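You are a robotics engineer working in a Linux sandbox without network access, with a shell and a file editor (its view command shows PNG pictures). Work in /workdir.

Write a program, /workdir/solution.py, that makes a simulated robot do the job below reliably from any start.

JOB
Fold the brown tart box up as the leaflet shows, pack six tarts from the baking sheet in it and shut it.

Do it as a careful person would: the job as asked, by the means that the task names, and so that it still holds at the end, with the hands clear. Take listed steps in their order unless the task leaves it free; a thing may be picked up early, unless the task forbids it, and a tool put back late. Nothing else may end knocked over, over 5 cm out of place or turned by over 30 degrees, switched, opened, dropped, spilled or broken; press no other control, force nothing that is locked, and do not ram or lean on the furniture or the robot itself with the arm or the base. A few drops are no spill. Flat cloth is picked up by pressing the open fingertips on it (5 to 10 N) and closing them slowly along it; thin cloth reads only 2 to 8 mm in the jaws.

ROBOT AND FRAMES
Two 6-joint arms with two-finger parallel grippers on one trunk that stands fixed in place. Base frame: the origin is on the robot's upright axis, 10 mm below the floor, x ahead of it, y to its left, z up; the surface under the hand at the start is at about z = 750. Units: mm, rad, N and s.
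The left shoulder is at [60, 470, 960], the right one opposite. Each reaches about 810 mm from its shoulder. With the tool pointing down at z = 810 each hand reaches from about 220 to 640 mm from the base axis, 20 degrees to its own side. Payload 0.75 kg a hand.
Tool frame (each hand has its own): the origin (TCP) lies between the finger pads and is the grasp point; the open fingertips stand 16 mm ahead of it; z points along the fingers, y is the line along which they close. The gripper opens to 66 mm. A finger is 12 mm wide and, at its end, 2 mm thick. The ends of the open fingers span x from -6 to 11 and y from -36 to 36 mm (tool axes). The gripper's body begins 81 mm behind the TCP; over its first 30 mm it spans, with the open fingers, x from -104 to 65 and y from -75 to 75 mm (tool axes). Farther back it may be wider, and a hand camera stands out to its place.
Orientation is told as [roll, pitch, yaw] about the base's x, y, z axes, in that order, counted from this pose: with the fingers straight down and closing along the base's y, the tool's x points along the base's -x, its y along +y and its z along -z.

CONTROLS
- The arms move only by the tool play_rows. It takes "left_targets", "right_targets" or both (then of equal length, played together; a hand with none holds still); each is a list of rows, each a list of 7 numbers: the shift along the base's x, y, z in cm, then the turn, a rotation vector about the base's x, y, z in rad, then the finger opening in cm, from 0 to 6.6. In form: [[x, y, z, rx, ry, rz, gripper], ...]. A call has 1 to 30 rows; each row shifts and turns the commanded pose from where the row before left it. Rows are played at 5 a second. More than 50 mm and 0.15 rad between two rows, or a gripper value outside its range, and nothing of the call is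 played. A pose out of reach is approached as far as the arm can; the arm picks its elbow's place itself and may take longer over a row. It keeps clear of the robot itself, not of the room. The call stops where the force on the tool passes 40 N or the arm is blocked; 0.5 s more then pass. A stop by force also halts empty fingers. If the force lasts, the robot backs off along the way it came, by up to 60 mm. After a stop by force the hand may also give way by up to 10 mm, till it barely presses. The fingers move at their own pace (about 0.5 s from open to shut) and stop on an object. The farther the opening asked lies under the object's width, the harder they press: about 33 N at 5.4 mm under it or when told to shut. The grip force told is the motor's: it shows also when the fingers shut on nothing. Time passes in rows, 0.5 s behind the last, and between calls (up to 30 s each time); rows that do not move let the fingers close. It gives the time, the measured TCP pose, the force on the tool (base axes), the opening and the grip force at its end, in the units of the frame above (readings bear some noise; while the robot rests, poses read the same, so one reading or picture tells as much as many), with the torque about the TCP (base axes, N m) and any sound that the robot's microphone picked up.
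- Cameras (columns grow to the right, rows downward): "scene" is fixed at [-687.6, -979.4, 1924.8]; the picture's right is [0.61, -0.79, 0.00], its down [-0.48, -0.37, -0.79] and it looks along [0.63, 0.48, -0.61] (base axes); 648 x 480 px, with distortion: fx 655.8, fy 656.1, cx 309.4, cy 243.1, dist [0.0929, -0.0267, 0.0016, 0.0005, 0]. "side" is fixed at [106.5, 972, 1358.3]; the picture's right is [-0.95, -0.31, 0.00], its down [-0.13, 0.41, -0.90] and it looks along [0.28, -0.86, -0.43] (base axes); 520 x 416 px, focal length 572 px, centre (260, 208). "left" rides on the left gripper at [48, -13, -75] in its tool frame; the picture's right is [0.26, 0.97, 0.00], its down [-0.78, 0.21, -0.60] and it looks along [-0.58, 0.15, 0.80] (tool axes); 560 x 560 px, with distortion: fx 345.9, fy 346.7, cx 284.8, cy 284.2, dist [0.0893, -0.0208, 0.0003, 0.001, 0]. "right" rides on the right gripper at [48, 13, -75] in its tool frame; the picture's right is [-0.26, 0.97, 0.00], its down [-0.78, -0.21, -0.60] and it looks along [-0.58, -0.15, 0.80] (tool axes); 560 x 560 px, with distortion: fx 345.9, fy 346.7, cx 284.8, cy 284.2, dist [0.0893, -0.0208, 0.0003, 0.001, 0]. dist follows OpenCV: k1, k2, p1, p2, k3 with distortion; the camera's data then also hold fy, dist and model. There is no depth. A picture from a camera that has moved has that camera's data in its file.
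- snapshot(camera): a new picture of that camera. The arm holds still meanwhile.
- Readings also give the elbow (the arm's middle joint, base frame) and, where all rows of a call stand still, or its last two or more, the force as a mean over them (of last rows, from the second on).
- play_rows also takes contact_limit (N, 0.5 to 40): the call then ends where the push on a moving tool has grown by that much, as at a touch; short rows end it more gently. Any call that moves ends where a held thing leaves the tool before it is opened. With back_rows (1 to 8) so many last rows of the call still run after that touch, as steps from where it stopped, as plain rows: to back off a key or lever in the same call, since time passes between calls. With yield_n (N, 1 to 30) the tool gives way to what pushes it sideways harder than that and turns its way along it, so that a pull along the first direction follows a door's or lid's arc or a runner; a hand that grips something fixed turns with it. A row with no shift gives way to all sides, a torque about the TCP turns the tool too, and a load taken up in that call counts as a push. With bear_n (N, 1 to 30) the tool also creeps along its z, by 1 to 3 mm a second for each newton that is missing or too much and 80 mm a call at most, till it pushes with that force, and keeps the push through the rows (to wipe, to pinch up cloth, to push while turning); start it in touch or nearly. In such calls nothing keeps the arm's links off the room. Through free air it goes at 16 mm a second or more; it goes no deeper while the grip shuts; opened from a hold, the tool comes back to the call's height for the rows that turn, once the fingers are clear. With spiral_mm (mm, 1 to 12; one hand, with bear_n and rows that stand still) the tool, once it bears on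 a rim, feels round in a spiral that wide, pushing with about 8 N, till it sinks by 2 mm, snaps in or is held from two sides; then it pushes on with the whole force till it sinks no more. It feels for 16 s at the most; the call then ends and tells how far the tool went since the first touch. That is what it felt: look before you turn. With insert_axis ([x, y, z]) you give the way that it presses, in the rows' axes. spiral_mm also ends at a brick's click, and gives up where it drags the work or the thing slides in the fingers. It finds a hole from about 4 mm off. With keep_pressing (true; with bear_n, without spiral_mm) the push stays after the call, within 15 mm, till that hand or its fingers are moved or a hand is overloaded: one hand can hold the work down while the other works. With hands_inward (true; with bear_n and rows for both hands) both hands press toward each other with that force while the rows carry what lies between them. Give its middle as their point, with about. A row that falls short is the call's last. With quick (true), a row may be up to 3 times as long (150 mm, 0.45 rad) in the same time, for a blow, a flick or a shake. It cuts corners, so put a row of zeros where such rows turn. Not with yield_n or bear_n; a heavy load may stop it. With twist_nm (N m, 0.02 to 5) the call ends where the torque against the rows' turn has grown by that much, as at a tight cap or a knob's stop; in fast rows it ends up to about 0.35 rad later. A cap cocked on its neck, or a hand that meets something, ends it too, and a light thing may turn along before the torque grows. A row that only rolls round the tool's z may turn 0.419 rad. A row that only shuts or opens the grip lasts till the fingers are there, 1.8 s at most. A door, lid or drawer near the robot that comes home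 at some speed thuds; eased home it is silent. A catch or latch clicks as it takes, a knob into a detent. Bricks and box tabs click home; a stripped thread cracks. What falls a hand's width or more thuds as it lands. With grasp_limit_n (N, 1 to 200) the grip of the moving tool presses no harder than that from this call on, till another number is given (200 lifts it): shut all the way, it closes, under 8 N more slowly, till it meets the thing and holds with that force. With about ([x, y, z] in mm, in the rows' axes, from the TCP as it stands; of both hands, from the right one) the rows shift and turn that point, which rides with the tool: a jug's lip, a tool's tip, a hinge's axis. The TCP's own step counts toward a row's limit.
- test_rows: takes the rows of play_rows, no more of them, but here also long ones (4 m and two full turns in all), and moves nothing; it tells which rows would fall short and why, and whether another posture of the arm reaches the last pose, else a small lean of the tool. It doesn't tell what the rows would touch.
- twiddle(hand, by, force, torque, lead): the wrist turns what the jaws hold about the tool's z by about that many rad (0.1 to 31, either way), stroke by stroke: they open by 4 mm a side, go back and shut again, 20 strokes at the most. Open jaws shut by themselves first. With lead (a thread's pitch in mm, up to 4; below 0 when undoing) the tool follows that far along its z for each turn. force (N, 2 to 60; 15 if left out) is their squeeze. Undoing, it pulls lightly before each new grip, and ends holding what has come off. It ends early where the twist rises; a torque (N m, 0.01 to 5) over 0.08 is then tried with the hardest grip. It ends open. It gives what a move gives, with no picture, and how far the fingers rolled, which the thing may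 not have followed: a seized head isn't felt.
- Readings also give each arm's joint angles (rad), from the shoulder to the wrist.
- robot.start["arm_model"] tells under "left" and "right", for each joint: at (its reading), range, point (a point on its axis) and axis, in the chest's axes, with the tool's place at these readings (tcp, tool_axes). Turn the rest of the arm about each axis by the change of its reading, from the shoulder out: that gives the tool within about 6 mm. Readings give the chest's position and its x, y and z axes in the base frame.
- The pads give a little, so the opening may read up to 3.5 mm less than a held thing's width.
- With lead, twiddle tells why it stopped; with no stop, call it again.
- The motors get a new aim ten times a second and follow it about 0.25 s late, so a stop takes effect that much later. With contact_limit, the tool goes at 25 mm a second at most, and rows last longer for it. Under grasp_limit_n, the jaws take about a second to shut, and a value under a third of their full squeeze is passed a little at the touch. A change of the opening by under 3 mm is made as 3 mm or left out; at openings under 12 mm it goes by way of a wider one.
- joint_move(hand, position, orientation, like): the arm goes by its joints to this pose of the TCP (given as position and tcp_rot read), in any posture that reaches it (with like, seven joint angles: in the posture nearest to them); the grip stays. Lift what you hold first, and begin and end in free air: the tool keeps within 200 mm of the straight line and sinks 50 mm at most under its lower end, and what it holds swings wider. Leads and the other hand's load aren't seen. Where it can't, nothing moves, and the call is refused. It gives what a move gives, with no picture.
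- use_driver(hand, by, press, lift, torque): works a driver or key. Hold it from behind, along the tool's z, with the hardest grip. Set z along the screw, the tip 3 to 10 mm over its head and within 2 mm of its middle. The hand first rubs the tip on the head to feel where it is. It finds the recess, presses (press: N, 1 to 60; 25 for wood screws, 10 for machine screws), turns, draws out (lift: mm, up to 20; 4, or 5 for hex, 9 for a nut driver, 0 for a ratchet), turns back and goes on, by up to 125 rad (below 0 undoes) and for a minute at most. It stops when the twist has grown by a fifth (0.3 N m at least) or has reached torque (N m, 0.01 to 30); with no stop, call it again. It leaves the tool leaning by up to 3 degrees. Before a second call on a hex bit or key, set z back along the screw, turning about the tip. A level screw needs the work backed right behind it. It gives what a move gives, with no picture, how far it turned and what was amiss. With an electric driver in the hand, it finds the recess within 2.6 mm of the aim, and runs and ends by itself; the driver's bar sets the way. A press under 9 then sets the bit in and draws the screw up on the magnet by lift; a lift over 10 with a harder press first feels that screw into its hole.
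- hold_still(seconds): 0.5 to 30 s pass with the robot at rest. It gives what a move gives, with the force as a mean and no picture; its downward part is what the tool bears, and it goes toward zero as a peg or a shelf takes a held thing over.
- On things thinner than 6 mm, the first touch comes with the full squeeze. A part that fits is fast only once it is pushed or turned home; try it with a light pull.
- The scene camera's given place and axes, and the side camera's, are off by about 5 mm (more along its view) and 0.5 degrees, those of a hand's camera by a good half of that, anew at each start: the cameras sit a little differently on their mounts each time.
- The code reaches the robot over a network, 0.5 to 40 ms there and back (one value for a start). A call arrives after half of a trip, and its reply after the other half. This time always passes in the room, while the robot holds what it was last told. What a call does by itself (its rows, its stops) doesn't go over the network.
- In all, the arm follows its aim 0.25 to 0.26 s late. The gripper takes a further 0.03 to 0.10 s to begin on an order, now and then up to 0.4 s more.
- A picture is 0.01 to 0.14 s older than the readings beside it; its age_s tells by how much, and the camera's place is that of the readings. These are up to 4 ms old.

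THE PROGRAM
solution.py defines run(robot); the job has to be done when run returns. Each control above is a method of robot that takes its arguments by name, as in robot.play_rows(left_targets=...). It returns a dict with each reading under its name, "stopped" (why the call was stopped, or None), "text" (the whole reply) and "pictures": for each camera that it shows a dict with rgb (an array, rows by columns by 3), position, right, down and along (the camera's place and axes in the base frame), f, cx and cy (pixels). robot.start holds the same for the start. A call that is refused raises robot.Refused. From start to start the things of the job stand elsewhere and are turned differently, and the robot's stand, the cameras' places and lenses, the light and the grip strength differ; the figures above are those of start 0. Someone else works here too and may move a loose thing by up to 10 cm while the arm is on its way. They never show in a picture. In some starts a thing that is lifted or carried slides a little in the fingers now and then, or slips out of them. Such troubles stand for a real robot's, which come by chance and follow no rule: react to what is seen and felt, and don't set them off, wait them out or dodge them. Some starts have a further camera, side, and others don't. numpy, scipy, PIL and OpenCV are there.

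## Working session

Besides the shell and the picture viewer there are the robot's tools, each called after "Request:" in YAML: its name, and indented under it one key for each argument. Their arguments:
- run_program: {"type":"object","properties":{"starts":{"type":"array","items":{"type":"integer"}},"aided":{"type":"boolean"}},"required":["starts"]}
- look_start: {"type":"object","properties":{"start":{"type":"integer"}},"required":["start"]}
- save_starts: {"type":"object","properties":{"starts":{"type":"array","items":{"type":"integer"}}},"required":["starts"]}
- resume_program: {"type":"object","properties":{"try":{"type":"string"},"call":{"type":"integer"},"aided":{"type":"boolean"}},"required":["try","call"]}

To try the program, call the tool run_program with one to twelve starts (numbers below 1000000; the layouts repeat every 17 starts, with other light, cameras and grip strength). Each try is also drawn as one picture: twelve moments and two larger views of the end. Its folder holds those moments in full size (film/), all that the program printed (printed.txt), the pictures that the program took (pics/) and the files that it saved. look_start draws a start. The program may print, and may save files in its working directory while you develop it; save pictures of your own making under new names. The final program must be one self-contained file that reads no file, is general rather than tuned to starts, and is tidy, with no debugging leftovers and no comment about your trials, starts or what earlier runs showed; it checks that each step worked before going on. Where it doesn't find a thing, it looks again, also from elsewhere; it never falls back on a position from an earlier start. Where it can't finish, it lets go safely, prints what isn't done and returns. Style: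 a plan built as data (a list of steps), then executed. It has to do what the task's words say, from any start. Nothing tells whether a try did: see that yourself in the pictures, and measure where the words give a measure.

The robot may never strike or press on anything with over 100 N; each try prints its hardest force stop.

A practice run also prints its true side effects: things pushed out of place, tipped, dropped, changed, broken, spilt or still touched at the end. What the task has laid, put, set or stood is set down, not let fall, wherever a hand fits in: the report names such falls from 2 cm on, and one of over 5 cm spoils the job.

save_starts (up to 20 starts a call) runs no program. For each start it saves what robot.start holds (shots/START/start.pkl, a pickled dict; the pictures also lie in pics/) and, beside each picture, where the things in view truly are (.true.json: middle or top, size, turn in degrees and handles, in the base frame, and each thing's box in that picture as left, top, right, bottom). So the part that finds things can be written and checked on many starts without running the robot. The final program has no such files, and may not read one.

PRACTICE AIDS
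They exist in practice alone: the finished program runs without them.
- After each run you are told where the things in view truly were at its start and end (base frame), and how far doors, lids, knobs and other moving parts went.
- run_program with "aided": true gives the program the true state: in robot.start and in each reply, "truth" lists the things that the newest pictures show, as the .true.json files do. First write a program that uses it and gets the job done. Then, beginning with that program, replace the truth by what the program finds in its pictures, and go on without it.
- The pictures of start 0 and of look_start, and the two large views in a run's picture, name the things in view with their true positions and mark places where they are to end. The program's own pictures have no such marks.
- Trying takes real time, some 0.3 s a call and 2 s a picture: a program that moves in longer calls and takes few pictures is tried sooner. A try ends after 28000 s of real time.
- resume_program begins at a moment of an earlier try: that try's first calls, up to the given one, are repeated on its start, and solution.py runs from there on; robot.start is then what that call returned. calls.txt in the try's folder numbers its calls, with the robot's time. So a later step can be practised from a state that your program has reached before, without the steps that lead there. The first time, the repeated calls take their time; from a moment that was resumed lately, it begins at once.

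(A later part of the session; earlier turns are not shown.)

```bash
cd /workdir && wc -l src/* && cat src/f_folds.py
```

```text
  302 src/a_arm.py
  121 src/b_box.py
  260 src/c_see.py
   68 src/d_room.py
  172 src/e_bench.py
  389 src/f_folds.py
  182 src/g_work.py
  207 src/h_tarts.py
   55 src/i_plan.py
   83 src/z_dev.py
 1839 total


# ---------------------------------------------------------------- how the hands fold card

TOE_IN, START_TILT, MOST_TILT, SLIDING = 5.5, -3.0, 45.0, 60.0
PRESS, FIRM_PRESS, SETTING_TIME = 20.0, 27.0, 3.0
LEANING_OVER = ((-3.2, 0.55), (-2.9, 0.7), (-2.5, 0.9), (-1.6, 1), (0, 1))
FRONT, WALL, WALL_TOP, INNER_WALL, LID = 81.6, 51.1, 6.7, 47.4, 153.0


@dataclass
class Move:
    """A hand goes through poses in the box's frame by `speed` mm a row, or finds its own way if that is 0.
    It then waits for `dwell` s; with `glance`, the folds as they are by then, it checks the box's place."""
    hand: str
    poses: list
    speed: float = 0
    squeeze: float = 200
    dwell: float = 0
    glance: dict = None
    when: callable = None


@dataclass
class Felt:
    """How far a hand is off its last pose, its opening, and how many clicks have been heard."""
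    miss: np.ndarray
    gap: float
    clicks: int


def provided(condition, *moves):
    """Moves that are done only if what their first hand has felt by then meets the condition."""
    return [replace(move, when=condition) for move in moves]


def jaws(hand, pose, gap, squeeze=200, dwell=0):
    return Move(hand, [replace(pose, gap=gap)] * 2, 40, squeeze, dwell)


def by_finger(tip, R, gap, other, press=0.0):
    """The pose with one fingertip bearing at `tip`, and the other one off it in the direction `other`."""
    half = np.sign(R[:, 1] @ other) * gap / 2
    return Pose(tip + half * R[:, 1], R, gap, -press * Z, -half)


def rising(outward, angle):
    return cos(angle) * heading(outward) + sin(angle) * Z


def chain(x, outward, *links):
    """The end of a chain of (fold, length) links that begins at the floor's front or back crease."""
    folds, lengths = zip(*links)
    return vec(x, FRONT * sin(outward), CARD / 2) + lengths @ np.array([rising(outward, a) for a in np.cumsum(folds)])


class Stroke:
    """One finger bears on the card inside a crease; the other takes the face's edge up and over as the hand leans in.
    With `knee` (its length, its fold now, the most that the face bends against it) a short face lies between them."""

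    def __init__(self, crease, outward, length, start, inside, knee=(0, 0, 0)):
        self.crease, self.outward, self.length, self.start, self.knee = vec(*crease, 0), outward, length, start, knee
        self.inside, self.most_inside = 0, inside
        out, self.height = np.maximum(self.edge(start, 0), (-length, 0))
        self.under = min(0.148 * self.height + 3.5, 0.5 * self.height)
        self.outside = max(out + 5 - self.under, 9)
        self.inside = min(inside, 65.5 - self.outside)

    def foot(self, angle, tilt):
        """The face's inner edge from the bearing fingertip: outward, and up."""
        length, fold, bend = self.knee
        fold = max(fold, angle - bend)
        return self.inside + length * cos(fold), length * sin(fold) - CARD / 2 - 2 * sin(max(tilt, 0))

    def edge(self, angle, tilt):
        """The face's outer edge from the bearing fingertip: across the jaws, and up along the fingers."""
        out, high = self.foot(angle, tilt)
        out += self.length * cos(angle) + CARD / 2 * sin(angle)
        high += self.length * sin(angle) - CARD / 2 * cos(angle)
        return out * cos(tilt) + high * sin(tilt), high * cos(tilt) - out * sin(tilt)

    def gap(self, angle, tilt):
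        if angle < 90 + tilt - TOE_IN:
            across, along = self.edge(angle, tilt)
            return across - along * sin(TOE_IN)
        out, high = self.foot(angle, tilt)
        return (CARD / 2 + out * sin(angle) - high * cos(angle)) / sin(angle - tilt)

    def pose(self, tilt, gap, press=0.0, squeeze=0.0, leaning=1.0):
        out = heading(self.outward)
        tip = self.crease - self.inside * out + (CARD - 0.3 + 2 * sin(max(tilt, 0))) * Z
        pose = by_finger(tip, tool((self.outward + 90) % 180, tilt, self.outward), gap, out)
        return replace(pose, gap=gap - squeeze, force=-press * (Z + 0.15 * (leaning > 0) * out), lever=leaning * pose.lever)

    def following(self, pairs, press=PRESS):
        return [self.pose(tilt, self.gap(angle, tilt), press) for angle, tilt in pairs]

    def lifting(self):
        """Pairs of fold angle and tilt at which the edge stays put on the pad."""
        held, pairs = self.edge(self.start, START_TILT)[1], [(self.start, START_TILT)]
        while pairs[-1][0] - pairs[-1][1] < SLIDING:
            angle = pairs[-1][0] + 6
            tilt = min(np.arange(START_TILT, 60, 0.25), key=lambda t: abs(self.edge(angle, t)[1] - held))
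            if tilt > MOST_TILT:
                break
            pairs.append((angle, tilt))
        return pairs

    def closing(self, first, leaning, goal):
        """The pairs that follow once the edge can slide on the pad; at last the fingertip pushes the face."""
        pairs, radius = [], self.length - 19
        if first - leaning < SLIDING or first >= goal:
            return pairs
        for angle in np.linspace(first, goal, int((goal - first) / 6) + 2)[1:]:
            upright = max(angle, 90)
            tilt = np.degrees(np.arctan2(radius * sin(upright) - CARD / 2 * (1 + cos(upright)) + 2,
                                         self.inside + radius * cos(upright)))
            tilt = leaning + min(1, (angle - first) / min(30, goal - first)) * (min(tilt, MOST_TILT) - leaning)
            across, along = self.edge(angle, tilt)
            if across + along * sin(TOE_IN) < 2:
                break
            pairs.append((angle, tilt))
        return pairs

    def descent(self, overhang=0.0):
        gap = self.inside + self.outside
        down = self.pose(START_TILT, gap, leaning=0)
        wide = down.moved((self.under + overhang - (66 - gap) / 2 * (self.start > 45)) * heading(self.outward),
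                          gap=66 if self.start > 45 else gap)
        return [Move("right", [wide.up(max(75, self.height + 45))], glance={}),
                Move("right", [wide.up(max(7, self.height / 2))], 10),
                Move("right", [down.up(2), down, replace(down, force=-6 * Z)], 3)]

    def pinched(self, angle, tilt, slack, leaning=1.0):
        """A pose of a lift; the jaws may close by `slack`, though not till a finger slides onto the crease."""
        room = (self.inside - 2.4) * cos(tilt) if self.inside > 4 else slack
        press = np.interp(tilt, (14, 28, MOST_TILT), (FIRM_PRESS if self.start < 12 else PRESS, PRESS - 2, PRESS - 4))
        return self.pose(tilt, self.gap(angle, tilt), press, min(room, slack * np.clip((SLIDING - angle + tilt) / 25, 0, 1)), leaning)

    def pinching(self, pairs):
        """A face that lies low is pinched edgewise, lightly, so that it comes up with the leaning hand."""
        slack, squeeze = (9, 9) if self.start < 12 else (6, 7)
        self.inside, self.crease = self.inside - 2, self.crease - heading(self.outward)
        gap = self.gap(self.start, START_TILT)
        leaning = [self.pinched(self.start, tilt, slack, share) for tilt, share in LEANING_OVER]
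        return [Move("right", [self.pose(START_TILT, gap, 6, leaning=0)] * 2 + [self.pose(START_TILT, gap, PRESS, leaning=0.3)], 4, 9),
                Move("right", leaning + [self.pinched(*pair, slack) for pair in pairs[1:]], 15, squeeze)]

    def picking(self):
        """A flat face is first nudged along the table by the outer finger, which so comes to lie against its edge.
        The jaws then close bit by bit while the hand's weight shifts to the inner finger."""
        self.inside = min(self.most_inside, 65.5 - self.length)
        gap, out = self.inside + self.length, heading(self.outward)
        edge = by_finger(self.crease + self.length * out + 0.5 * Z, tool((self.outward + 90) % 180, -6, self.outward), gap, -out)
        before, after = edge.moved(11 * out), edge.moved(-6 * out)
        self.crease = self.crease - 5.5 * out
        pairs = self.lifting()
        shifting = [self.pinched(self.start, tilt, slack, share)
                    for tilt, slack, share in ((-4.6, 0, 0.3), (-4.4, 3.1, 0.4), (-3.5, 6.2, 0.6), (-2.6, 9.3, 0.8), (-1.7, 12.4, 1))]
        return [Move("right", [before.up(75)], glance={}), Move("right", [before.up(6)], 10), Move("right", [before, after], 2),
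                *[Move("right", [after.up(height)], 1, when=lambda felt: felt.miss @ out > 4.5) for height in (1.5, 3)],
                Move("right", shifting[:1], 4, 13), Move("right", [pose for pose in shifting[1:] for _ in range(3)], 15, 13),
                Move("right", [self.pinched(*pair, 12.4) for pair in [(self.start, 0), *pairs[1:]]], 15, 13), *self.release(pairs)]

    def pushing(self, pairs):
        return [Move("right", [self.pose(START_TILT, self.inside + self.outside, PRESS)], 4), *self.stages(pairs)]

    def stages(self, pairs):
        """Push the face over in short moves; near the end, only for as long as it gives."""
        return [Move("right", self.following(pairs[first:first + 2]), 6,
                     when=(lambda felt: felt.miss[2] < 4) if pairs[first][0] > 150 else None) for first in range(0, len(pairs), 2)]

    def release(self, pairs):
        """Hold the fold till it has set, then let it spring back without dragging on it."""
        last, tilt = pairs[-1]
        back = [self.pose(tilt, min(66, self.gap(last, tilt) + wider), 7) for wider in (0, 12)]
        if last > 145:
            back = self.following([pair for pair in pairs[::-1] if 110 < pair[0] < last - 12][::2], 8)
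        tilt = max(tilt, 30)
        return [Move("right", [], 1, dwell=SETTING_TIME), Move("right", back, 4),
                Move("right", [self.pose(tilt / 2, 66, 4), self.pose(0.4 * tilt, 66).up(10), self.pose(0, 66).up(75)], 11)]

    def moves(self, goal, overhang=0.0):
        if self.start < 7 and overhang < 2:
            return self.picking()
        moves = self.descent(overhang)
        pairs = self.lifting()
        rest = self.closing(*pairs[-1], goal)
        moves += self.pinching(pairs) + self.stages(rest) if self.start < 45 else self.pushing(pairs[1:] + rest)
        return moves + self.release(pairs + rest)


def fold_face(angles, name, goal, inside):
    panel = PANELS[name]
    return Stroke(panel.crease, panel.outward, panel.length, max(angles[name], 0), inside).moves(goal)


def break_wall_top(angles):
    """Lift the inner wall's edge, with the bearing finger behind both creases of the wall top."""
    edge = chain(0, 90, (0, WALL), (angles["wall top"], WALL_TOP), (angles["inner wall"], INNER_WALL))
    start = np.degrees(np.arctan2(edge[2] - CARD / 2, edge[1] - FRONT - WALL))
    return Stroke(PANELS["wall top"].crease, 90, WALL_TOP + INNER_WALL, max(start, 0), 12).moves(80)


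def break_inner_wall(angles):
    """Lift the inner wall's edge while the bearing finger keeps the wall top flat."""
    start = angles["wall top"] + angles["inner wall"] - 12
    return Stroke(PANELS["inner wall"].crease, 90, INNER_WALL, max(start, 8), 0.5).moves(70)


def curl(angles, bend, upright, goal, inside):
    """Draw the inner wall over the front wall, so that both creases of the wall top give."""
    stroke = Stroke(PANELS["wall top"].crease, 90, INNER_WALL, angles["wall top"] + angles["inner wall"], inside,
                    (WALL_TOP, angles["wall top"], bend))
    pairs = stroke.lifting()
    first, leaning = pairs[-1]
    upright = max(first + 1, upright)
    pairs += [(angle, np.interp(angle, (first, upright, goal), (leaning, max(leaning, min(upright - 84.5, 24)), 47)))
              for angle in np.linspace(first, goal, int((goal - first) / 6) + 2)[1:]]
    return stroke.descent() + stroke.pushing(pairs) + stroke.release(pairs)


def front_stroke(angles, x=0):
    return Stroke((x, FRONT), 90, WALL + CARD / 2 + WALL_TOP * cos(angles["wall top"]), max(angles["front wall"], 0), 26)


def raise_front(angles):
    overhang = INNER_WALL * cos(angles["front wall"] + angles["wall top"] + angles["inner wall"])
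    return front_stroke(angles).moves(80, max(0, overhang))


def fold_ear(angles, name):
    """One finger bears on the floor like the leg of a compass; the other sweeps the ear round."""
    hinge = vec(*PANELS[name].crease, 0)
    side, end = np.sign(hinge[:2])

    def pose(sweep, gap, press=PRESS + 1):
        toward = end * (90 + side * sweep)
        return by_finger(hinge + vec(-20 * side, -39 * end, CARD), tool(side * end * sweep, 6, toward), gap, heading(toward), press)

    path = np.array([(-65, 66), (-45, 66), (-18, 66), (0, 58), (14, 44), (30, 30), (46, 18), (62, 6)])
    down, free = pose(*path[0], 0), pose(0, 58, 5)
    return [Move("right", [down.up(110)], glance={}), Move("right", [down.up(6)], 10), Move("right", [down, pose(*path[0])], 3),
            *[Move("right", [pose(*step) for step in np.linspace(a, b, 4)[1:]], 9) for a, b in zip(path, path[1:])],
            Move("right", [], 1, dwell=SETTING_TIME),
            Move("right", [pose(46, 20), pose(30, 33), pose(14, 47), free, free.up(6), free.up(90)], 14)]


def side_grip(name):
    return Pose(vec(*PANELS[name].crease, CARD / 2) + 22 * rising(PANELS[name].outward, 91), tool(90, 1, PANELS[name].outward), 45)


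def straighten(angles, name, shift=None):
    """Hold a side upright by its faces, and with `shift` carry the box along the table by it."""
    here = side_grip(name)
    there = shift.place(here) if shift else here
    return [Move("right", [here.up(60)], glance={}), Move("right", [here.up(35), here], 8), jaws("right", here, 0, 20),
            Move("right", [replace(there, gap=0)], 10, 20, dwell=1), jaws("right", there, 45), Move("right", [there.up(60)], 15)]


def drag(x, y, shift):
    """Slide the flat blank with the open fingertips."""
    here = Pose(vec(x, y, CARD), tool(20), 66, -12 * Z)
    there = here.moved(shift.origin + 10 * unit(shift.origin))
    return [Move("right", [here.up(70)], glance={}), Move("right", [here.up(3)], 12), Move("right", [here.up(0), here], 4),
            Move("right", [there], 8), Move("right", [there.up(0), there.up(70)], 12)]


def capping(x, y, z, gap, tilt=45, press=0):
    return by_finger(vec(x, y, z), tool(0, tilt, -90), gap, Y, press)


def straddling(folds, depth, tilt=0, gap=None):
    """One fingertip on the inner wall, `depth` mm from its crease; the other finger outside the front wall."""
    tip = chain(62, 90, *zip((*folds, -90), (WALL, WALL_TOP, depth, CARD / 2)))
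    width = FRONT + CARD / 2 - tip[1]
    gap = gap or width + max(0, sin(tilt - TOE_IN)) * (50 - tip[2] - sin(tilt) * width / 2)
    return by_finger(tip, tool(0, tilt, 90) @ turn(Y, 10), gap, Y)


def on_wall_top(x, press):
    return Pose(vec(x, 71, 54), tool(20, 54, -70), 0, -press * Z)


def roll_over(angles):
    """The right hand stands the front wall up, the left keeps it there, the right curls the inner wall into its slots.
    If the tabs do not click, the left hand presses the wall's top down."""
    if angles["front wall"] < 26:
        return raise_front(angles)
    standing = front_stroke(angles, 12).moves(88)[:-3]
    last = [pose for move in standing for pose in move.poses][-1]
    opened = by_finger(last.p + last.lever * last.R[:, 1], last.R, 66, Y, 5)
    hold, press, above = on_wall_top(-72, 14), on_wall_top(-55, 24), straddling((84, 85, 28), 26, gap=50)
    curling = [straddling(*step) for step in (((88, 90, 45), 30, 4), ((90, 92, 55), 37, 10), ((90, 95, 63), 42, 12),
                                              ((90, 88, 76), 42, 12), ((90, 80, 91), 42, 11), ((90, 70, 110), 42, 9))]
    nip, ease = jaws("right", curling[-1], 0, 8), Move("right", [replace(curling[-1], gap=17)] * 3, 6)
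    leave = Move("left", [hold.up(20), hold.up(45).moved(50 * Y), hold.up(90).moved(vec(-50, 150, 0))], 10)
    return [Move("left", [hold.up(140).moved(vec(-25, 130, 0))]), *standing,
            Move("left", [hold.up(60), hold.up(25)], 12), Move("left", [hold.up(3), hold], 4),
            Move("right", [replace(last, force=-5 * Z)], 6),
            Move("right", [opened, opened.up(3), opened.up(3).back(70), opened.up(70).back(90)], 10),
            Move("right", [above.up(70)], 25, glance={"front wall": 85, "wall top": 70, "inner wall": 40}),
            Move("right", [above.up(5), straddling((84, 88, 38), 26, gap=32)], 6), leave,
            *[Move("right", [pose], 4) for pose in curling], jaws("right", curling[-1], 0, dwell=2), ease,
            *provided(lambda felt: felt.clicks < 2 and felt.gap < 20,
                      nip, Move("left", [press.up(40), press.up(18)], 12), Move("left", [press.up(3), press], 4, dwell=1),
                      ease, nip, ease, Move("left", [press.up(10)], 6), leave),
            Move("right", [*curling[-2::-1], above.up(5)], 6), Move("right", [above.up(15, gap=66), above.up(90, gap=66)], 12)]


def held_by_front(moves):
    grip = Pose(vec(-50, FRONT - CARD, 18), tool(0), 40)
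    return [Move("left", [grip.up(90)], glance={}), Move("left", [grip], 10), jaws("left", grip, 0), *moves,
            jaws("left", grip, 40), Move("left", [grip.up(70)], 15)]


def iron_ear(angles, name):
    """Push a back ear nearly flat against its side, so that it stays clear of the back wall."""
    side = np.sign(PANELS[name].crease[0])

    def behind(fold, room=0):
        normal = vec(side * cos(fold), -sin(fold), 0)
        return Pose(vec(*PANELS[name].crease, 34) + 4.5 * Y + 28 * vec(-side * sin(fold), -cos(fold), 0)
                    + (CARD / 2 + room + np.abs(normal) @ [11, 9, 0]) * normal, tool(0, 16, 90), 0)

    start = behind(min(angles[name], 80), 8)
    return held_by_front([
        Move("right", [start.up(80)]),
        Move("right", [start.up(30), start, *map(behind, range(80, 171, 10))], 8, dwell=SETTING_TIME),
        Move("right", [*map(behind, range(160, 89, -20)), behind(85, 4), behind(85, 4).up(90)], 14)])


def on_lid(x, back, lid, along, depth=-CARD / 2):
    return chain(x, -90, (back, WALL), (lid, along), (90, depth))


def raise_back(angles):
    """Take the far wing by its faces and turn the back wall up with it."""
    def wing(fold, gap=0):
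        return Pose(on_lid(PANELS["far wing"].crease[0], fold, 0, 70, 22), tool(90, fold - 40, -90), gap)

    start = max(angles["back wall"], 0)
    first, last = wing(start, 40), wing(30, 36)
    return held_by_front([
        Move("right", [first.back(60).up(40)], glance={}), Move("right", [first.back(60), first], 10), jaws("right", first, 0, 12),
        Move("right", [wing(fold) for fold in np.linspace(start, 76, 8)], 8, 12, SETTING_TIME),
        Move("right", [wing(60), wing(45), wing(30)], 8, 12), jaws("right", last, 36),
        Move("right", [last.back(70), last.back(70).up(50)], 12)])


def shut_lid(angles):
    """The right hand pushes the lid over; the left tucks the flap in and presses the lid home."""
    def pusher(back, lid, along=125):
        steep = max(back + lid, 81)
        return Pose(on_lid(55, back, lid, LID) - (LID - along) * rising(-90, steep)
                    + (2.5 if steep < 150 else 1.5) * rising(-90, steep - 90), tool(0, 30, 90), 0)

    def tucker(ajar, flap, along=28, room=0):
        top = on_lid(-50, 90, 90 - ajar, 126)
        span = chain(-50, -90, (90, WALL), (90 - ajar, LID), (flap, along), (-90, CARD / 2 + room)) - top
        return capping(*top, np.linalg.norm(span), np.degrees(np.arctan2(-span[2], span[1])))

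    def presser(ajar, gap, tilt, press=0):
        return capping(*on_lid(-50, 90, 90 - ajar, 126), gap, tilt, press)

    back, lid, flap = angles["back wall"], angles["lid"], min(angles["flap"], 70)
    if lid < 20:
        way = ((22, 0), (35, 0), (45, 0), (55, 0), (65, 3), (78, 5), (88, 8), (89, 20), (89, 32), (89, 42), (90, 52), (90, 59))
    else:
        way = ((back - 6, lid - 5, 14), (60, 48, 14), (75, 48, 14), (91, 50, 14), (91, 56, 30), (91, 59, 70), (90, 60, 115))
    pushing = [pusher(*step) for step in way]
    stop, backing = Pose(vec(-45, 76, 56), tool(0, 45, -90), 0), Pose(vec(-50, -85, 14), tool(0, 35, 90), 0)
    behind, over, home = pushing[0].moved(-25 * Y), tucker(21, flap, room=6), presser(0, 60, 2)
    return [Move("left", [stop.up(60, gap=66)], glance={}), Move("left", [stop.up(25), stop.up(3), replace(stop, force=-12 * Z)], 6),
            Move("right", [behind.up(130)]), Move("right", [behind, pushing[0]], 10),
            *[Move("right", pushing[k:k + 4], 8) for k in range(1, len(pushing), 4)],
            Move("left", [stop.moved(vec(0, 8, 6)), stop.moved(vec(0, 90, 40), gap=66)], 12),
            Move("right", [pusher(90, 69, 110)], 6), Move("left", [], 1, glance={"back wall": 90, "lid": 69}),
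            Move("left", [over.moved(vec(0, 80, 40)), over.up(25), over], 10), Move("left", [tucker(20, flap + 5)], 6),
            Move("right", [pusher(90, 69, 110).up(20)], 6),
            Move("right", [replace(backing, p=vec(40, -100, 100)), backing.moved(-12 * Y), backing], 10),
            Move("left", [tucker(21, 75), tucker(22, 90), tucker(22, 103), tucker(20, 120)], 4),
            Move("left", [tucker(11, 120, 24)], 4),
            *[Move("left", [tucker(22, more - 12), tucker(22, more), tucker(20, more), tucker(11, more, 24)], 4,
                   when=lambda felt: felt.miss[2] > 6) for more in (132, 144, 156)],
            Move("left", [presser(10, 34, 25), presser(10, 38, 8), presser(8, 50, 2)], 4),
            Move("left", [presser(4, 60, 2), home, presser(-1, 60, 2, 3)], 4, dwell=SETTING_TIME),
            Move("right", [backing.moved(-15 * Y), backing.moved(vec(0, -60, 120), gap=66)], 12),
            Move("left", [home.up(8), home.moved(vec(0, 60, 100))], 8)]
```

```bash
cd /workdir && cat src/g_work.py src/i_plan.py
```

```text
# ---------------------------------------------------------------- working on the box

ROOMY, TIGHT = 25.0, -4.0


class Folder(Bench):
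    """Keeps track of the box, puts it where the hands can work on it, and does the moves."""

    doubted, empty, locked = False, True, ()

    def vantage_points(self, arm, creases):
        """The two poses from which the camera tells most about the box's place and about these creases."""
        columns = [0, 1, 5] + [6 + CREASES.index(name) for name in creases]
        corners = self.box.corners()
        target = np.mean([corners[name].mean(0) for name in ("floor", *creases)], 0)
        options = []
        for x, y, yaw in itertools.product((-130, 0, 130), (-150, 0, 150), (-45, 0, 45, 90, 135)):
            pose = aimed(vec(target[0] + x, target[1] + y, self.room.level + 230), target, yaw)
            if self.comfortable(arm, pose):
                edges = self.foreseen(arm, pose)
                slope = edges.slope[:, columns] * edges.trust[:, None]
                options.append((slope.T @ slope + 0.2 * np.eye(len(columns)), pose))
        pairs = sorted(itertools.combinations(options, 2), key=lambda pair: np.linalg.inv(pair[0][0] + pair[1][0]).diagonal()
                       @ np.r_[10, 10, 50, np.ones(len(creases))])
        return [pose for _, pose in pairs[0]] if pairs else self.overviews(arm)

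    def look(self, outcome):
        """Measure where the box is and how it is folded; search the table for it if it is not where it was."""
        self.park(self.left)
        for needed in (0.76, 0.68, 0.58, 0.48):
            views = list(self.views_from(self.right, self.vantage_points(self.right, outcome)))
            box = measure_box(self.box, views, outcome, self.locked)
            good, total = agreement(box, views)
            self.report(box, views, outcome)  # DEV
            if good > max(needed * total, 40):
                self.box = box
                return
            views += self.views_from(self.right, self.overviews(self.right)[:3])
            places = [measure_box(place, views, outcome, self.locked)
                      for view in views for place in likely_places(self.box, view, count=2)
                      if np.linalg.norm(place.origin - self.box.origin) < 250 and abs(place.yaw - self.box.yaw) < 70]
            found = max(places, key=lambda place: merit(place, views), default=self.box)
            self.box = replace(found, angles=self.box.angles) if merit(found, views) > 0 else self.box
        raise Failed("the box is not to be seen")

    def glance(self, arm, folds):
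        """Whether the hand's camera still shows the box where it is thought to be; take up a small shift."""
        view, expected = self.picture(arm), self.box.folded(folds)
        box = fit_box(expected, [view], dict.fromkeys(expected.bent(self.locked), 3), 12, 2)
        good, total = agreement(box, [view], tolerance=2.5)
        dbg('  glance', self.box.local(box.origin)[:2], round(box.yaw - self.box.yaw, 1), f'{good:.0f}/{total:.0f}', self.off(box))  # DEV
        if good > max(0.5 * total, 30):
            self.box = replace(box, angles=self.box.angles)
        return good > 0.3 * total - 3

    def footing(self, box, outline):
        """How far the box may shift before it meets another thing or hangs over the table's edge."""
        R = turn(Z, box.yaw)
        points, bearing = box.origin + outline @ R.T, box.origin + BEARING_POINTS @ R.T
        return min(self.room.clearance(points) - 5, self.room.at(self.room.from_edge, bearing).min(),
                   box.origin[0] - ROBOT_FRONT - 70)

    def margin(self, moves, box, hopeless=-1000):
        """By how many mm the moves stay within the arms' easy reach and clear of the room, with the box there."""
        least, postures = ROOMY, {}
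        for move in moves:
            arm = self.arms[move.hand]
            for pose in map(box.place, move.poses[:-1][::3] + move.poses[-1:]):
                before = postures[arm] if move.speed else USUAL_POSTURE
                try:
                    postures[arm] = q = arm.solve(pose, before)
                except Unreachable:
                    return -1000
                least = min(least, arm.ease(q), self.clearance(arm, q, pose.gap))
                if move.speed and (q[4] * before[4] < 0 or np.abs(q - before).max() > 2.5):
                    return -1000
                if pose.force[2] < -10:
                    tips = pose.p + np.outer((-0.5, 0.5), pose.gap * pose.R[:, 1])
                    least = min(least, self.room.at(self.room.from_edge, tips).min() - 3,
                                (np.hypot(*(pose.p - arm.shoulder)[:2]) - 265) / 2)
                if least <= hopeless:
                    return least
        return least

    def ways_to(self, place):
        """The ways in which the box can be brought to the place: by a side that stands, or by sliding it."""
        angles, shift = self.box.angles, Box(self.box.local(place.origin), place.yaw - self.box.yaw)
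        return ([straighten(angles, name, shift) for name in SIDES if angles[name] > 65]
                + [drag(*spot, shift) for spot in ((0, -60), (60, 0), (-60, 0)) if not shift.yaw and self.empty])

    def better_place(self, moves, outline, present):
        """The moves that bring the box to the best place for these moves, if that is better than where it is."""
        best, best_place, best_way = present + 3, self.box, None
        passable = min(self.footing(self.box, outline), 0) - 1
        xs, ys, yaws = range(240, 501, 20), range(-420, 61, 30), range(-30, 31, 10)
        for _ in range(2):
            yaws = [self.box.yaw, *yaws] if max(self.box.angles[name] for name in SIDES) > 65 else [self.box.yaw]
            places = [Box(vec(x, y, self.room.level), yaw) for x, y, yaw in itertools.product(xs, ys, yaws)]
            for cost, place in sorted(((self.bother(place), place) for place in places), key=lambda pair: pair[0]):
                score = self.footing(place, outline) - cost
                if score > best and (score := min(score, self.margin(moves, place, best + cost) - cost)) > best:
                    between = [Box(self.box.origin + t * (place.origin - self.box.origin),
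                                   self.box.yaw + t * (place.yaw - self.box.yaw)) for t in np.arange(0.1, 1, 0.2)]
                    room, way = max(((self.margin(way, self.box), way) for way in self.ways_to(place)), key=lambda pair: pair[0])
                    if room > TIGHT and min(self.footing(box, outline) for box in between) > passable:
                        best, best_place, best_way = score, place, way
            xs, ys, yaws = vec(*best_place.origin[:2], best_place.yaw)[:, None] + np.outer((8, 12, 4), (-1, 0, 1))
        dbg('  place', round(present), '->', round(best), best_place.origin[:2], round(best_place.yaw), bool(best_way)); self.aimed_at = best_place  # DEV
        return best_place, best_way

    def bother(self, place):
        return 0.1 * abs(place.yaw) + 0.01 * np.linalg.norm(place.origin - self.box.origin)

    def prepare(self, recipe, creases=()):
        """Bring the box where the recipe's moves can be done, and give these moves."""
        for left in (3, 2, 1, 0):
            moves, outline = recipe(self.box.angles), Box(np.zeros(3), 0, self.box.angles).cloud()
            room = self.margin(moves, self.box)
            present = min(room, self.footing(self.box, outline))
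            if present >= 8 or not left:
                break
            place, way = self.better_place(moves, outline, present - self.bother(self.box))
            if not way:
                break
            self.perform(way)
            self.box = replace(place, angles=self.box.angles)
            self.look({name: self.box.angles[name] for name in creases})
        if room < TIGHT:
            raise Failed("there is no room for the hands")
        return moves

    def do(self, move):
        arm, poses = self.arms[move.hand], [self.box.place(pose) for pose in move.poses]
        if not move.speed:
            self.travel(arm, *poses)
        elif poses:
            self.glide(arm, *poses, speed=move.speed, grasp_limit_n=move.squeeze)
        self.show(arm, move)  # DEV
        if move.speed and np.linalg.norm(arm.tips().p - arm.goal.p) > 22:
            raise Stopped("the hand is held up")
        if move.dwell:
            self.take(self.robot.hold_still(seconds=move.dwell))
        if move.glance is not None and not self.glance(arm, move.glance) and not self.doubted:
            self.doubted = True
            raise Stopped("the box has moved")

    def perform(self, moves):
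        """Do the moves; back off if the box is not where it was seen, or if a hand is stopped or held up."""
        self.clicks, called_for = 0, {None: True}
        try:
            self.park(self.other(self.arms[moves[0].hand]))
            for move in moves:
                self.number = moves.index(move) if False else [m is move for m in moves].index(True)  # DEV
                arm = self.arms[move.hand]
                if move.when not in called_for:
                    miss = (arm.tips().p - arm.goal.p) @ turn(Z, self.box.yaw)
                    called_for[move.when] = move.when(Felt(miss, arm.gap, self.clicks))
                if called_for[move.when]:
                    self.do(move)
            self.doubted = False
        except (Stopped, Unreachable) as why:
            dbg('  !! back off:', repr(why))  # DEV
            self.back_off()

    def lock(self, folds):
        """Take these folds as fixed from now on."""
        self.box, self.locked = self.box.folded(folds), tuple(folds)

    def fold(self, recipe, outcome, counted, wanted, enough, tries):
        """Repeat the recipe till the counted creases together are folded as far as is wanted, or at last far enough."""
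        def folded():
            return sum(self.box.angles[name] for name in counted)

        for attempt in range(tries + 3):
            if folded() >= (wanted if attempt < tries else enough):
                return
            self.perform(self.prepare(recipe, outcome))
            self.look(outcome)
        if folded() < enough:
            raise Failed("the fold does not hold")


# ---------------------------------------------------------------- the plan

@dataclass
class Step:
    name: str
    action: callable
    details: tuple = ()


def folding(name, outcome, recipe, *details, wanted, enough, tries, counted=None):
    """A step that repeats a recipe till the creases, together, stay folded by so many degrees."""
    return Step(name, Folder.fold, (lambda angles: recipe(angles, *details), outcome, counted or outcome, wanted, enough, tries))


def hood(top, inner):
    return {"wall top": top, "inner wall": inner}


PLAN = [
    Step("find the flat box", Bench.survey),
    *[folding(f"fold the {side} up", {side: 85}, fold_face, side, 174, 57, wanted=83, enough=78, tries=14) for side in SIDES],
    *[folding(f"fold the {ear} in", {ear: 85}, fold_ear, ear, wanted=74, enough=66, tries=2) for ear in EARS],
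    folding("break the wall top's crease", hood(20, 0), break_wall_top, wanted=17, enough=12, tries=7),
    folding("break the inner wall's crease", hood(12, 32), break_inner_wall, wanted=41, enough=26, tries=4),
    folding("bend the inner wall up", hood(40, 32), curl, 60, 80, 126, 22, wanted=58, enough=52, tries=2),
    folding("bend the inner wall over", hood(56, 32), curl, 60, 120, 156, 42, wanted=82, enough=76, tries=2),
    folding("fold the front wall up", {"front wall": 45}, raise_front, wanted=32, enough=28, tries=3),
    *[folding(f"set the {side} upright", {side: 88}, straighten, side, wanted=89, enough=70, tries=1) for side in SIDES[::-1]],
    folding("roll the inner wall over the ears", {"front wall": 90, **hood(84, 96)}, roll_over, wanted=252, enough=252, tries=3),
    Step("take the tray as locked", Folder.lock, (LOCKED_TRAY,)),
    *[folding(f"fold the {wing} up", {wing: 96}, fold_face, wing, 168, 48, wanted=88, enough=82, tries=10) for wing in WINGS],
    folding("fold the flap up", {"flap": 55}, fold_face, "flap", 100, 26, wanted=48, enough=42, tries=7),
    *[folding(f"press the {ear} in", {ear: 95}, iron_ear, ear, wanted=88, enough=82, tries=2) for ear in EARS[2:]],
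    folding("fold the back wall up", {"back wall": 32}, raise_back, wanted=18, enough=14, tries=2),
    Step("pack six tarts", Packer.pack),
    folding("shut the lid", {"back wall": 90, "lid": 90, "flap": 88}, shut_lid, wanted=174, enough=174, tries=3,
            counted=("back wall", "lid")),
]


def run(robot):
    worker = Packer(robot)
    troubles = (Failed, Stopped, Unreachable, robot.Refused)
    for number, step in enumerate(PLAN):
        try:
            step.action(worker, *step.details)
        except troubles as why:
            print(f"Could not {step.name}: {why}. Not done:", "; ".join(each.name for each in PLAN[number:]))
            break
    else:
        print("The box is folded up, holds six tarts and is shut.")
    with contextlib.suppress(*troubles):
        worker.back_off()
```

```bash
cd /workdir && cat src/a_arm.py
```

```text
import contextlib
import copy
import itertools
import re
from dataclasses import dataclass, field, replace

import cv2
import numpy as np
from scipy.optimize import least_squares
from scipy.spatial.distance import cdist
from scipy.spatial.transform import Rotation

X, Y, Z = np.eye(3)
DOWN = np.diag([-1.0, 1.0, -1.0])
HANDS = ("left", "right")


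class Failed(Exception):
    """A step could not be done."""


class Stopped(Exception):
    """The robot ended a move early."""


class Unreachable(Exception):
    """No posture of the arm gives the pose."""


def vec(*values):
    return np.array(values, float)


def cos(degrees):
    return np.cos(np.radians(degrees))


def sin(degrees):
    return np.sin(np.radians(degrees))


def heading(degrees):
    return vec(cos(degrees), sin(degrees), 0)


def spin(rotation_vector):
    return cv2.Rodrigues(np.asarray(rotation_vector, float))[0]


def turn(axis, degrees):
    return spin(np.radians(degrees) * axis)


def rotation_vector(matrix):
    return Rotation.from_matrix(matrix).as_rotvec()


def unit(vectors):
    return vectors / np.linalg.norm(vectors, axis=-1, keepdims=True)


def camera_axes(picture):
    return Rotation.from_matrix(np.c_[picture["right"], picture["down"], picture["along"]]).as_matrix()


def tool(yaw, tilt=0.0, toward=0.0):
    """Tool axes: the hand camera looks toward `yaw`; the fingers lean by `tilt` to point toward `toward`."""
    return turn(heading(toward - 90), tilt) @ turn(Z, yaw) @ DOWN


@dataclass
class Pose:
    """The point between the fingertips, the tool axes, the opening, and a force to bear with at `lever` along y."""
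    p: np.ndarray
    R: np.ndarray
    gap: float
    force: np.ndarray = field(default_factory=lambda: np.zeros(3))
    lever: float = 0.0

    def moved(self, way, **changes):
        return replace(self, p=self.p + way, **changes)

    def up(self, height, **changes):
        return self.moved(height * Z, force=np.zeros(3), **changes)

    def back(self, distance):
        return self.moved(-distance * self.R[:, 2])


# ---------------------------------------------------------------- the arms

UPPER_ARM, FOREARM, WRIST_TO_TCP, TCP_TO_TIPS = vec(59.55, 0, 300), 300.0, 199.8, 16.0
JOINT_RANGE = np.array([[-3.05, 3.05], [-1.81, 1.22], [0.04, 3.1], [-3.05, 3.05], [-1.83, 2.19], [-3.05, 3.05]])
JOINT_STIFFNESS = vec(65, 330, 300, 15, 55, 15)
JOINT_FRICTION = vec(3.5, 12, 7, 15, 6, 15) / 1000
USUAL_POSTURE = vec(0, 0, 1, 0, 1, 0)
ROBOT_FRONT, ROBOT_DECK = 174.0, 850.0


class Arm:
    """Kinematics of one arm, with its calibration and a model of its sag and friction."""

    def __init__(self, name):
        self.name = name
        self.side = 1.0 if name == "right" else -1.0
        self.shoulder = vec(60, -470 * self.side, 960)
        self.errors = np.zeros(15)
        self.offsets, self.shift = self.errors[:6], self.errors[6:9]
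        self.direction, self.travel, self.trim = np.zeros(6), np.zeros(6), 0.0
        self.lag = np.c_[np.zeros(6), vec(0, 0.003, 0.002, 0.04, 0.02, 0), -JOINT_FRICTION, np.zeros(6)]
        spreads = ((0, 0), (0.002, 0.001), (0.004, 0.002), (0.03, 0.01), (0.02, 0.005), (0, 0))
        self.lag_covariance = np.array([np.diag([0.006, sag, 0.004, load]) ** 2 for sag, load in spreads])

    def links(self, q):
        """Points on the six joint axes, the axes, the TCP and the tool axes."""
        waist = spin(self.side * q[0] * Z)
        upper = waist @ spin(q[1] * Y)
        fore = upper @ spin(q[2] * Y)
        rolled = fore @ spin(self.side * q[3] * Z)
        R = rolled @ spin(q[4] * Y) @ spin(self.side * q[5] * Z)
        elbow = self.shoulder + upper @ UPPER_ARM
        wrist = elbow + FOREARM * fore[:, 2]
        points = np.array([self.shoulder, self.shoulder, elbow, wrist, wrist, wrist])
        axes = np.array([self.side * Z, waist[:, 1], waist[:, 1], self.side * fore[:, 2], rolled[:, 1],
                         self.side * R[:, 2]])
        return points, axes, wrist + WRIST_TO_TCP * R[:, 2], R

    def joints(self, tcp, R, near):
        wrist = tcp - WRIST_TO_TCP * R[:, 2] - self.shoulder
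        upper, crank = np.linalg.norm(UPPER_ARM), np.arctan2(UPPER_ARM[0], UPPER_ARM[2])
        cosine = (wrist @ wrist - upper ** 2 - FOREARM ** 2) / (2 * upper * FOREARM)
        if abs(cosine) > 1:
            raise Unreachable
        bend, waist = np.arccos(cosine), np.arctan2(wrist[1], wrist[0])
        shoulder = (np.arctan2(np.hypot(wrist[0], wrist[1]), wrist[2]) - crank
                    - np.arctan2(FOREARM * np.sin(bend), upper + FOREARM * cosine))
        M = (spin(waist * Z) @ spin((shoulder + bend + crank) * Y)).T @ R
        options = []
        for flip in (1, -1):
            q = vec(self.side * waist, shoulder, bend + crank,
                    self.side * np.arctan2(flip * M[1, 2], flip * M[0, 2]), flip * np.arccos(np.clip(M[2, 2], -1, 1)),
                    self.side * np.arctan2(flip * M[2, 1], -flip * M[2, 0]))
            if (q > JOINT_RANGE[:, 0]).all() and (q < JOINT_RANGE[:, 1]).all():
                options.append(q)
        if not options:
            raise Unreachable
        return min(options, key=lambda q: np.abs(q - near) @ [1, 1, 1, 2, 1, 1])

    def solve(self, pose, near):
        """The joint readings at which the fingertips truly stand at the pose."""
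        return self.joints(pose.p - TCP_TO_TIPS * pose.R[:, 2] - self.shift, pose.R, near) - self.offsets

    def ease(self, q):
        """Roughly how many mm the hand may still move before it is out of reach or the wrist has to flip."""
        q = q + self.offsets
        stretch = np.linalg.norm(self.links(q)[0][3] - self.shoulder)
        return min(2 * (598 - stretch), stretch - 215, 200 * (abs(q[4]) - 0.2),
                   200 * (q - JOINT_RANGE[:, 0]).min() - 10, 200 * (JOINT_RANGE[:, 1] - q).min() - 10)

    def tips(self, q=None):
        _, _, tcp, R = self.links((self.q if q is None else q) + self.offsets)
        return Pose(tcp + self.shift + TCP_TO_TIPS * R[:, 2], R, self.gap)

    def camera(self, q, errors=None):
        """The hand camera's true place and axes, given the errors of the joints, the shoulder and the mount."""
        errors = self.errors if errors is None else errors
        _, _, tcp, R = self.links(q + errors[:6])
        return tcp + errors[6:9] + R @ (self.mount[0] + errors[9:12]), R @ spin(errors[12:]) @ self.mount[1]

    def find_mount(self, picture):
        _, _, tcp, R = self.links(self.q)
        self.mount = (picture["position"] - tcp) @ R, R.T @ camera_axes(picture)

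    def read(self, reply):
        q = np.array(reply[self.name + "_joint angles"])[[0, 1, 3, 4, 5, 6]]
        points, axes, tcp, _ = self.links(q)
        jacobian = np.cross(axes, tcp - points)[:3].T
        finer = np.linalg.lstsq(jacobian, reply[self.name + "_position"] - tcp, rcond=0.05)[0]
        self.q = q + np.r_[np.clip(finer, -0.001, 0.001), 0, 0, 0]
        self.gap = reply[self.name + "_finger_gap"]
        self.grip = reply[self.name + "_gripper_force"]
        self.force = np.array(reply[self.name + "_ft_force"])

    def lag_terms(self, q, direction):
        points, axes, _, R = self.links(q)
        shoulder, elbow, wrist = points[1:4]
        centres = np.array([0.3 * shoulder + 0.7 * elbow, 0.65 * elbow + 0.35 * wrist, 0.17 * elbow + 0.83 * wrist,
                            wrist + R @ vec(0, 0, 47), wrist + R @ vec(10, 0, 105)])
        carried = np.triu(np.ones((6, 5)), -1) * vec(0.79, 0.32, 0.41, 0.115, 0.59)
        arms = carried @ centres - carried.sum(1)[:, None] * points
        weight = 9.81e-3 * (arms[:, 0] * axes[:, 1] - arms[:, 1] * axes[:, 0])
        return np.c_[np.ones(6), weight, direction, direction * (np.abs(weight) - [0, 6, 3, 0, 0, 0])]

    def command(self, q, pose):
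        """The TCP pose to ask for, so that the soft joints come to q and bear with the pose's force."""
        step, self.planned = q - self.planned, q
        self.travel = np.where(step * self.direction >= 0, self.travel, 0) + np.abs(step)
        self.direction = np.clip(self.direction + step / 0.002, -1, 1)
        direction = self.direction.copy()
        if pose.force[2] < -3:
            direction[1] = 0.6 + 0.4 * direction[1]
        points, axes, tcp, R = self.links(q)
        torque = np.cross(axes, tcp + R @ vec(0, pose.lever, TCP_TO_TIPS) - points) @ pose.force * (1 + self.trim) / 1000
        self.asked = q - (self.lag_terms(q, direction) * self.lag).sum(1) + torque / JOINT_STIFFNESS
        return self.links(self.asked)[2:]

    def regulate(self):
        """Trim a firm press by what the motors tell, so that it is neither too slight nor near the force stop."""
        press = -self.goal.force[2]
        change = min(max(press - self.force[2], 0), max(29, press + 6) - np.linalg.norm(self.force))
        self.trim = np.clip(self.trim + change / press, -0.5, 0.4) if press > 15 else 0.0

    def learn(self):
        """Refine sag and friction from where a move through free air has come to rest."""
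        for j, terms in enumerate(self.lag_terms(self.q, self.direction)):
            miss = self.q[j] - self.asked[j] - self.lag[j] @ terms
            if self.travel[j] > 0.03 and abs(miss) < 0.08:
                spread = self.lag_covariance[j] @ terms
                gain = spread / (terms @ spread + 0.002 ** 2)
                self.lag[j] += gain * miss
                self.lag_covariance[j] -= np.outer(gain, spread)

    def line(self, start, goal, q, speed):
        """Joint postures and poses, one for each row, along the straight way from start to goal."""
        swing = rotation_vector(goal.R @ start.R.T)
        rows = int(max(np.linalg.norm(goal.p - start.p), 100 * np.linalg.norm(swing), abs(goal.gap - start.gap) / 2,
                       np.linalg.norm(goal.force - start.force)) / speed) + 1
        path = []
        for t in np.arange(1, rows + 1) / rows:
            pose = Pose(start.p + t * (goal.p - start.p), spin(t * swing) @ start.R, start.gap + t * (goal.gap - start.gap),
                        start.force + t * (goal.force - start.force), start.lever + t * (goal.lever - start.lever))
            before, q = q, self.solve(pose, q)
            parts = int(np.abs(q - before).max() / 0.15) + 1
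            path += [(before + (q - before) * (k + 1) / parts, pose) for k in range(parts)]
        return path


class Mover:
    """Plays paths on the robot and keeps track of what each arm was last told."""

    def __init__(self, robot):
        self.robot = robot
        self.arms, self.clicks = {name: Arm(name) for name in HANDS}, 0
        self.take(robot.start)

    def take(self, reply):
        self.reply = reply
        self.clicks += sum(line.count("click") for line in reply["text"].splitlines() if line.startswith("heard"))
        for arm in self.arms.values():
            arm.read(reply)

    def anchor(self, arm):
        """Make the commanded pose a known one, a little above where the hand is in free air."""
        tcp, R = arm.links(arm.q)[2:]
        arm.aim = (tcp + 15 * Z, R)
        self.take(self.robot.joint_move(hand=arm.name, position=arm.aim[0].tolist(),
                                        orientation=Rotation.from_matrix(R @ DOWN).as_euler("xyz").tolist(),
                                        like=np.insert(arm.q, 2, 0).tolist()))
        arm.planned, arm.goal, arm.anchored = arm.q, arm.tips(), True

    def play(self, arm, path, holding=False, **options):
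        """Play the path; unless something is being carried, go on where the robot merely misses a thing in the jaws."""
        rows, places = [], []
        for place, (q, pose) in enumerate(path):
            aim = arm.command(q, pose)
            shift, swing = aim[0] - arm.aim[0], rotation_vector(aim[1] @ arm.aim[1].T)
            parts = int(max(np.linalg.norm(shift) / 48, np.linalg.norm(swing) / 0.145)) + 1
            rows += [np.r_[shift / 10 / parts, swing / parts, np.clip(pose.gap, 0, 66) / 10].tolist()] * parts
            places += [place] * parts
            arm.aim, arm.goal = aim, pose
        for first in range(0, len(rows), 30):
            self.take(self.robot.play_rows(**{arm.name + "_targets": rows[first:first + 30]}, **options))
            reason = self.reply["stopped"] or ("the arm fell short" if "out of reach" in self.reply["text"] else "")
            if reason:
                for each in self.arms.values():
                    each.planned, each.goal, each.anchored, each.direction = each.q, each.tips(), False, np.zeros(6)
                    each.aim = each.command(each.q, each.goal)
                if holding or "left the tool" not in reason:
                    raise Stopped(reason)
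                row = re.search(r"in row (\d+)", self.reply["text"])
                done = min(first + (int(row.group(1)) if row else 30), len(rows))
                rest = path[places[done - 1]:]
                return self.play(arm, arm.line(arm.goal, rest[0][1], arm.q, 5) + rest[1:], **options)
        arm.regulate()

    def glide(self, arm, *poses, speed=6, **options):
        """Go through the poses in straight lines, by `speed` mm a row."""
        path, start = [(arm.planned, None)], arm.goal
        for pose in poses:
            path += arm.line(start, pose, path[-1][0], speed)
            start = pose
        self.play(arm, path[1:], **options)

    def swing(self, arm, route, pose):
        """Go through free air along the postures of the route, the last of which gives the pose."""
        postures = route[:1]
        for q in route[1:]:
            way = np.linalg.norm(arm.tips(q).p - arm.tips(postures[-1]).p)
            postures += list(np.linspace(postures[-1], q, int(max(np.abs(q - postures[-1]).max() / 0.13, way / 35)) + 2))[1:]
        postures.insert(-1, 0.3 * postures[-2] + 0.7 * postures[-1])
        self.play(arm, [(q, pose) for q in postures[1:]])
        arm.learn()
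```

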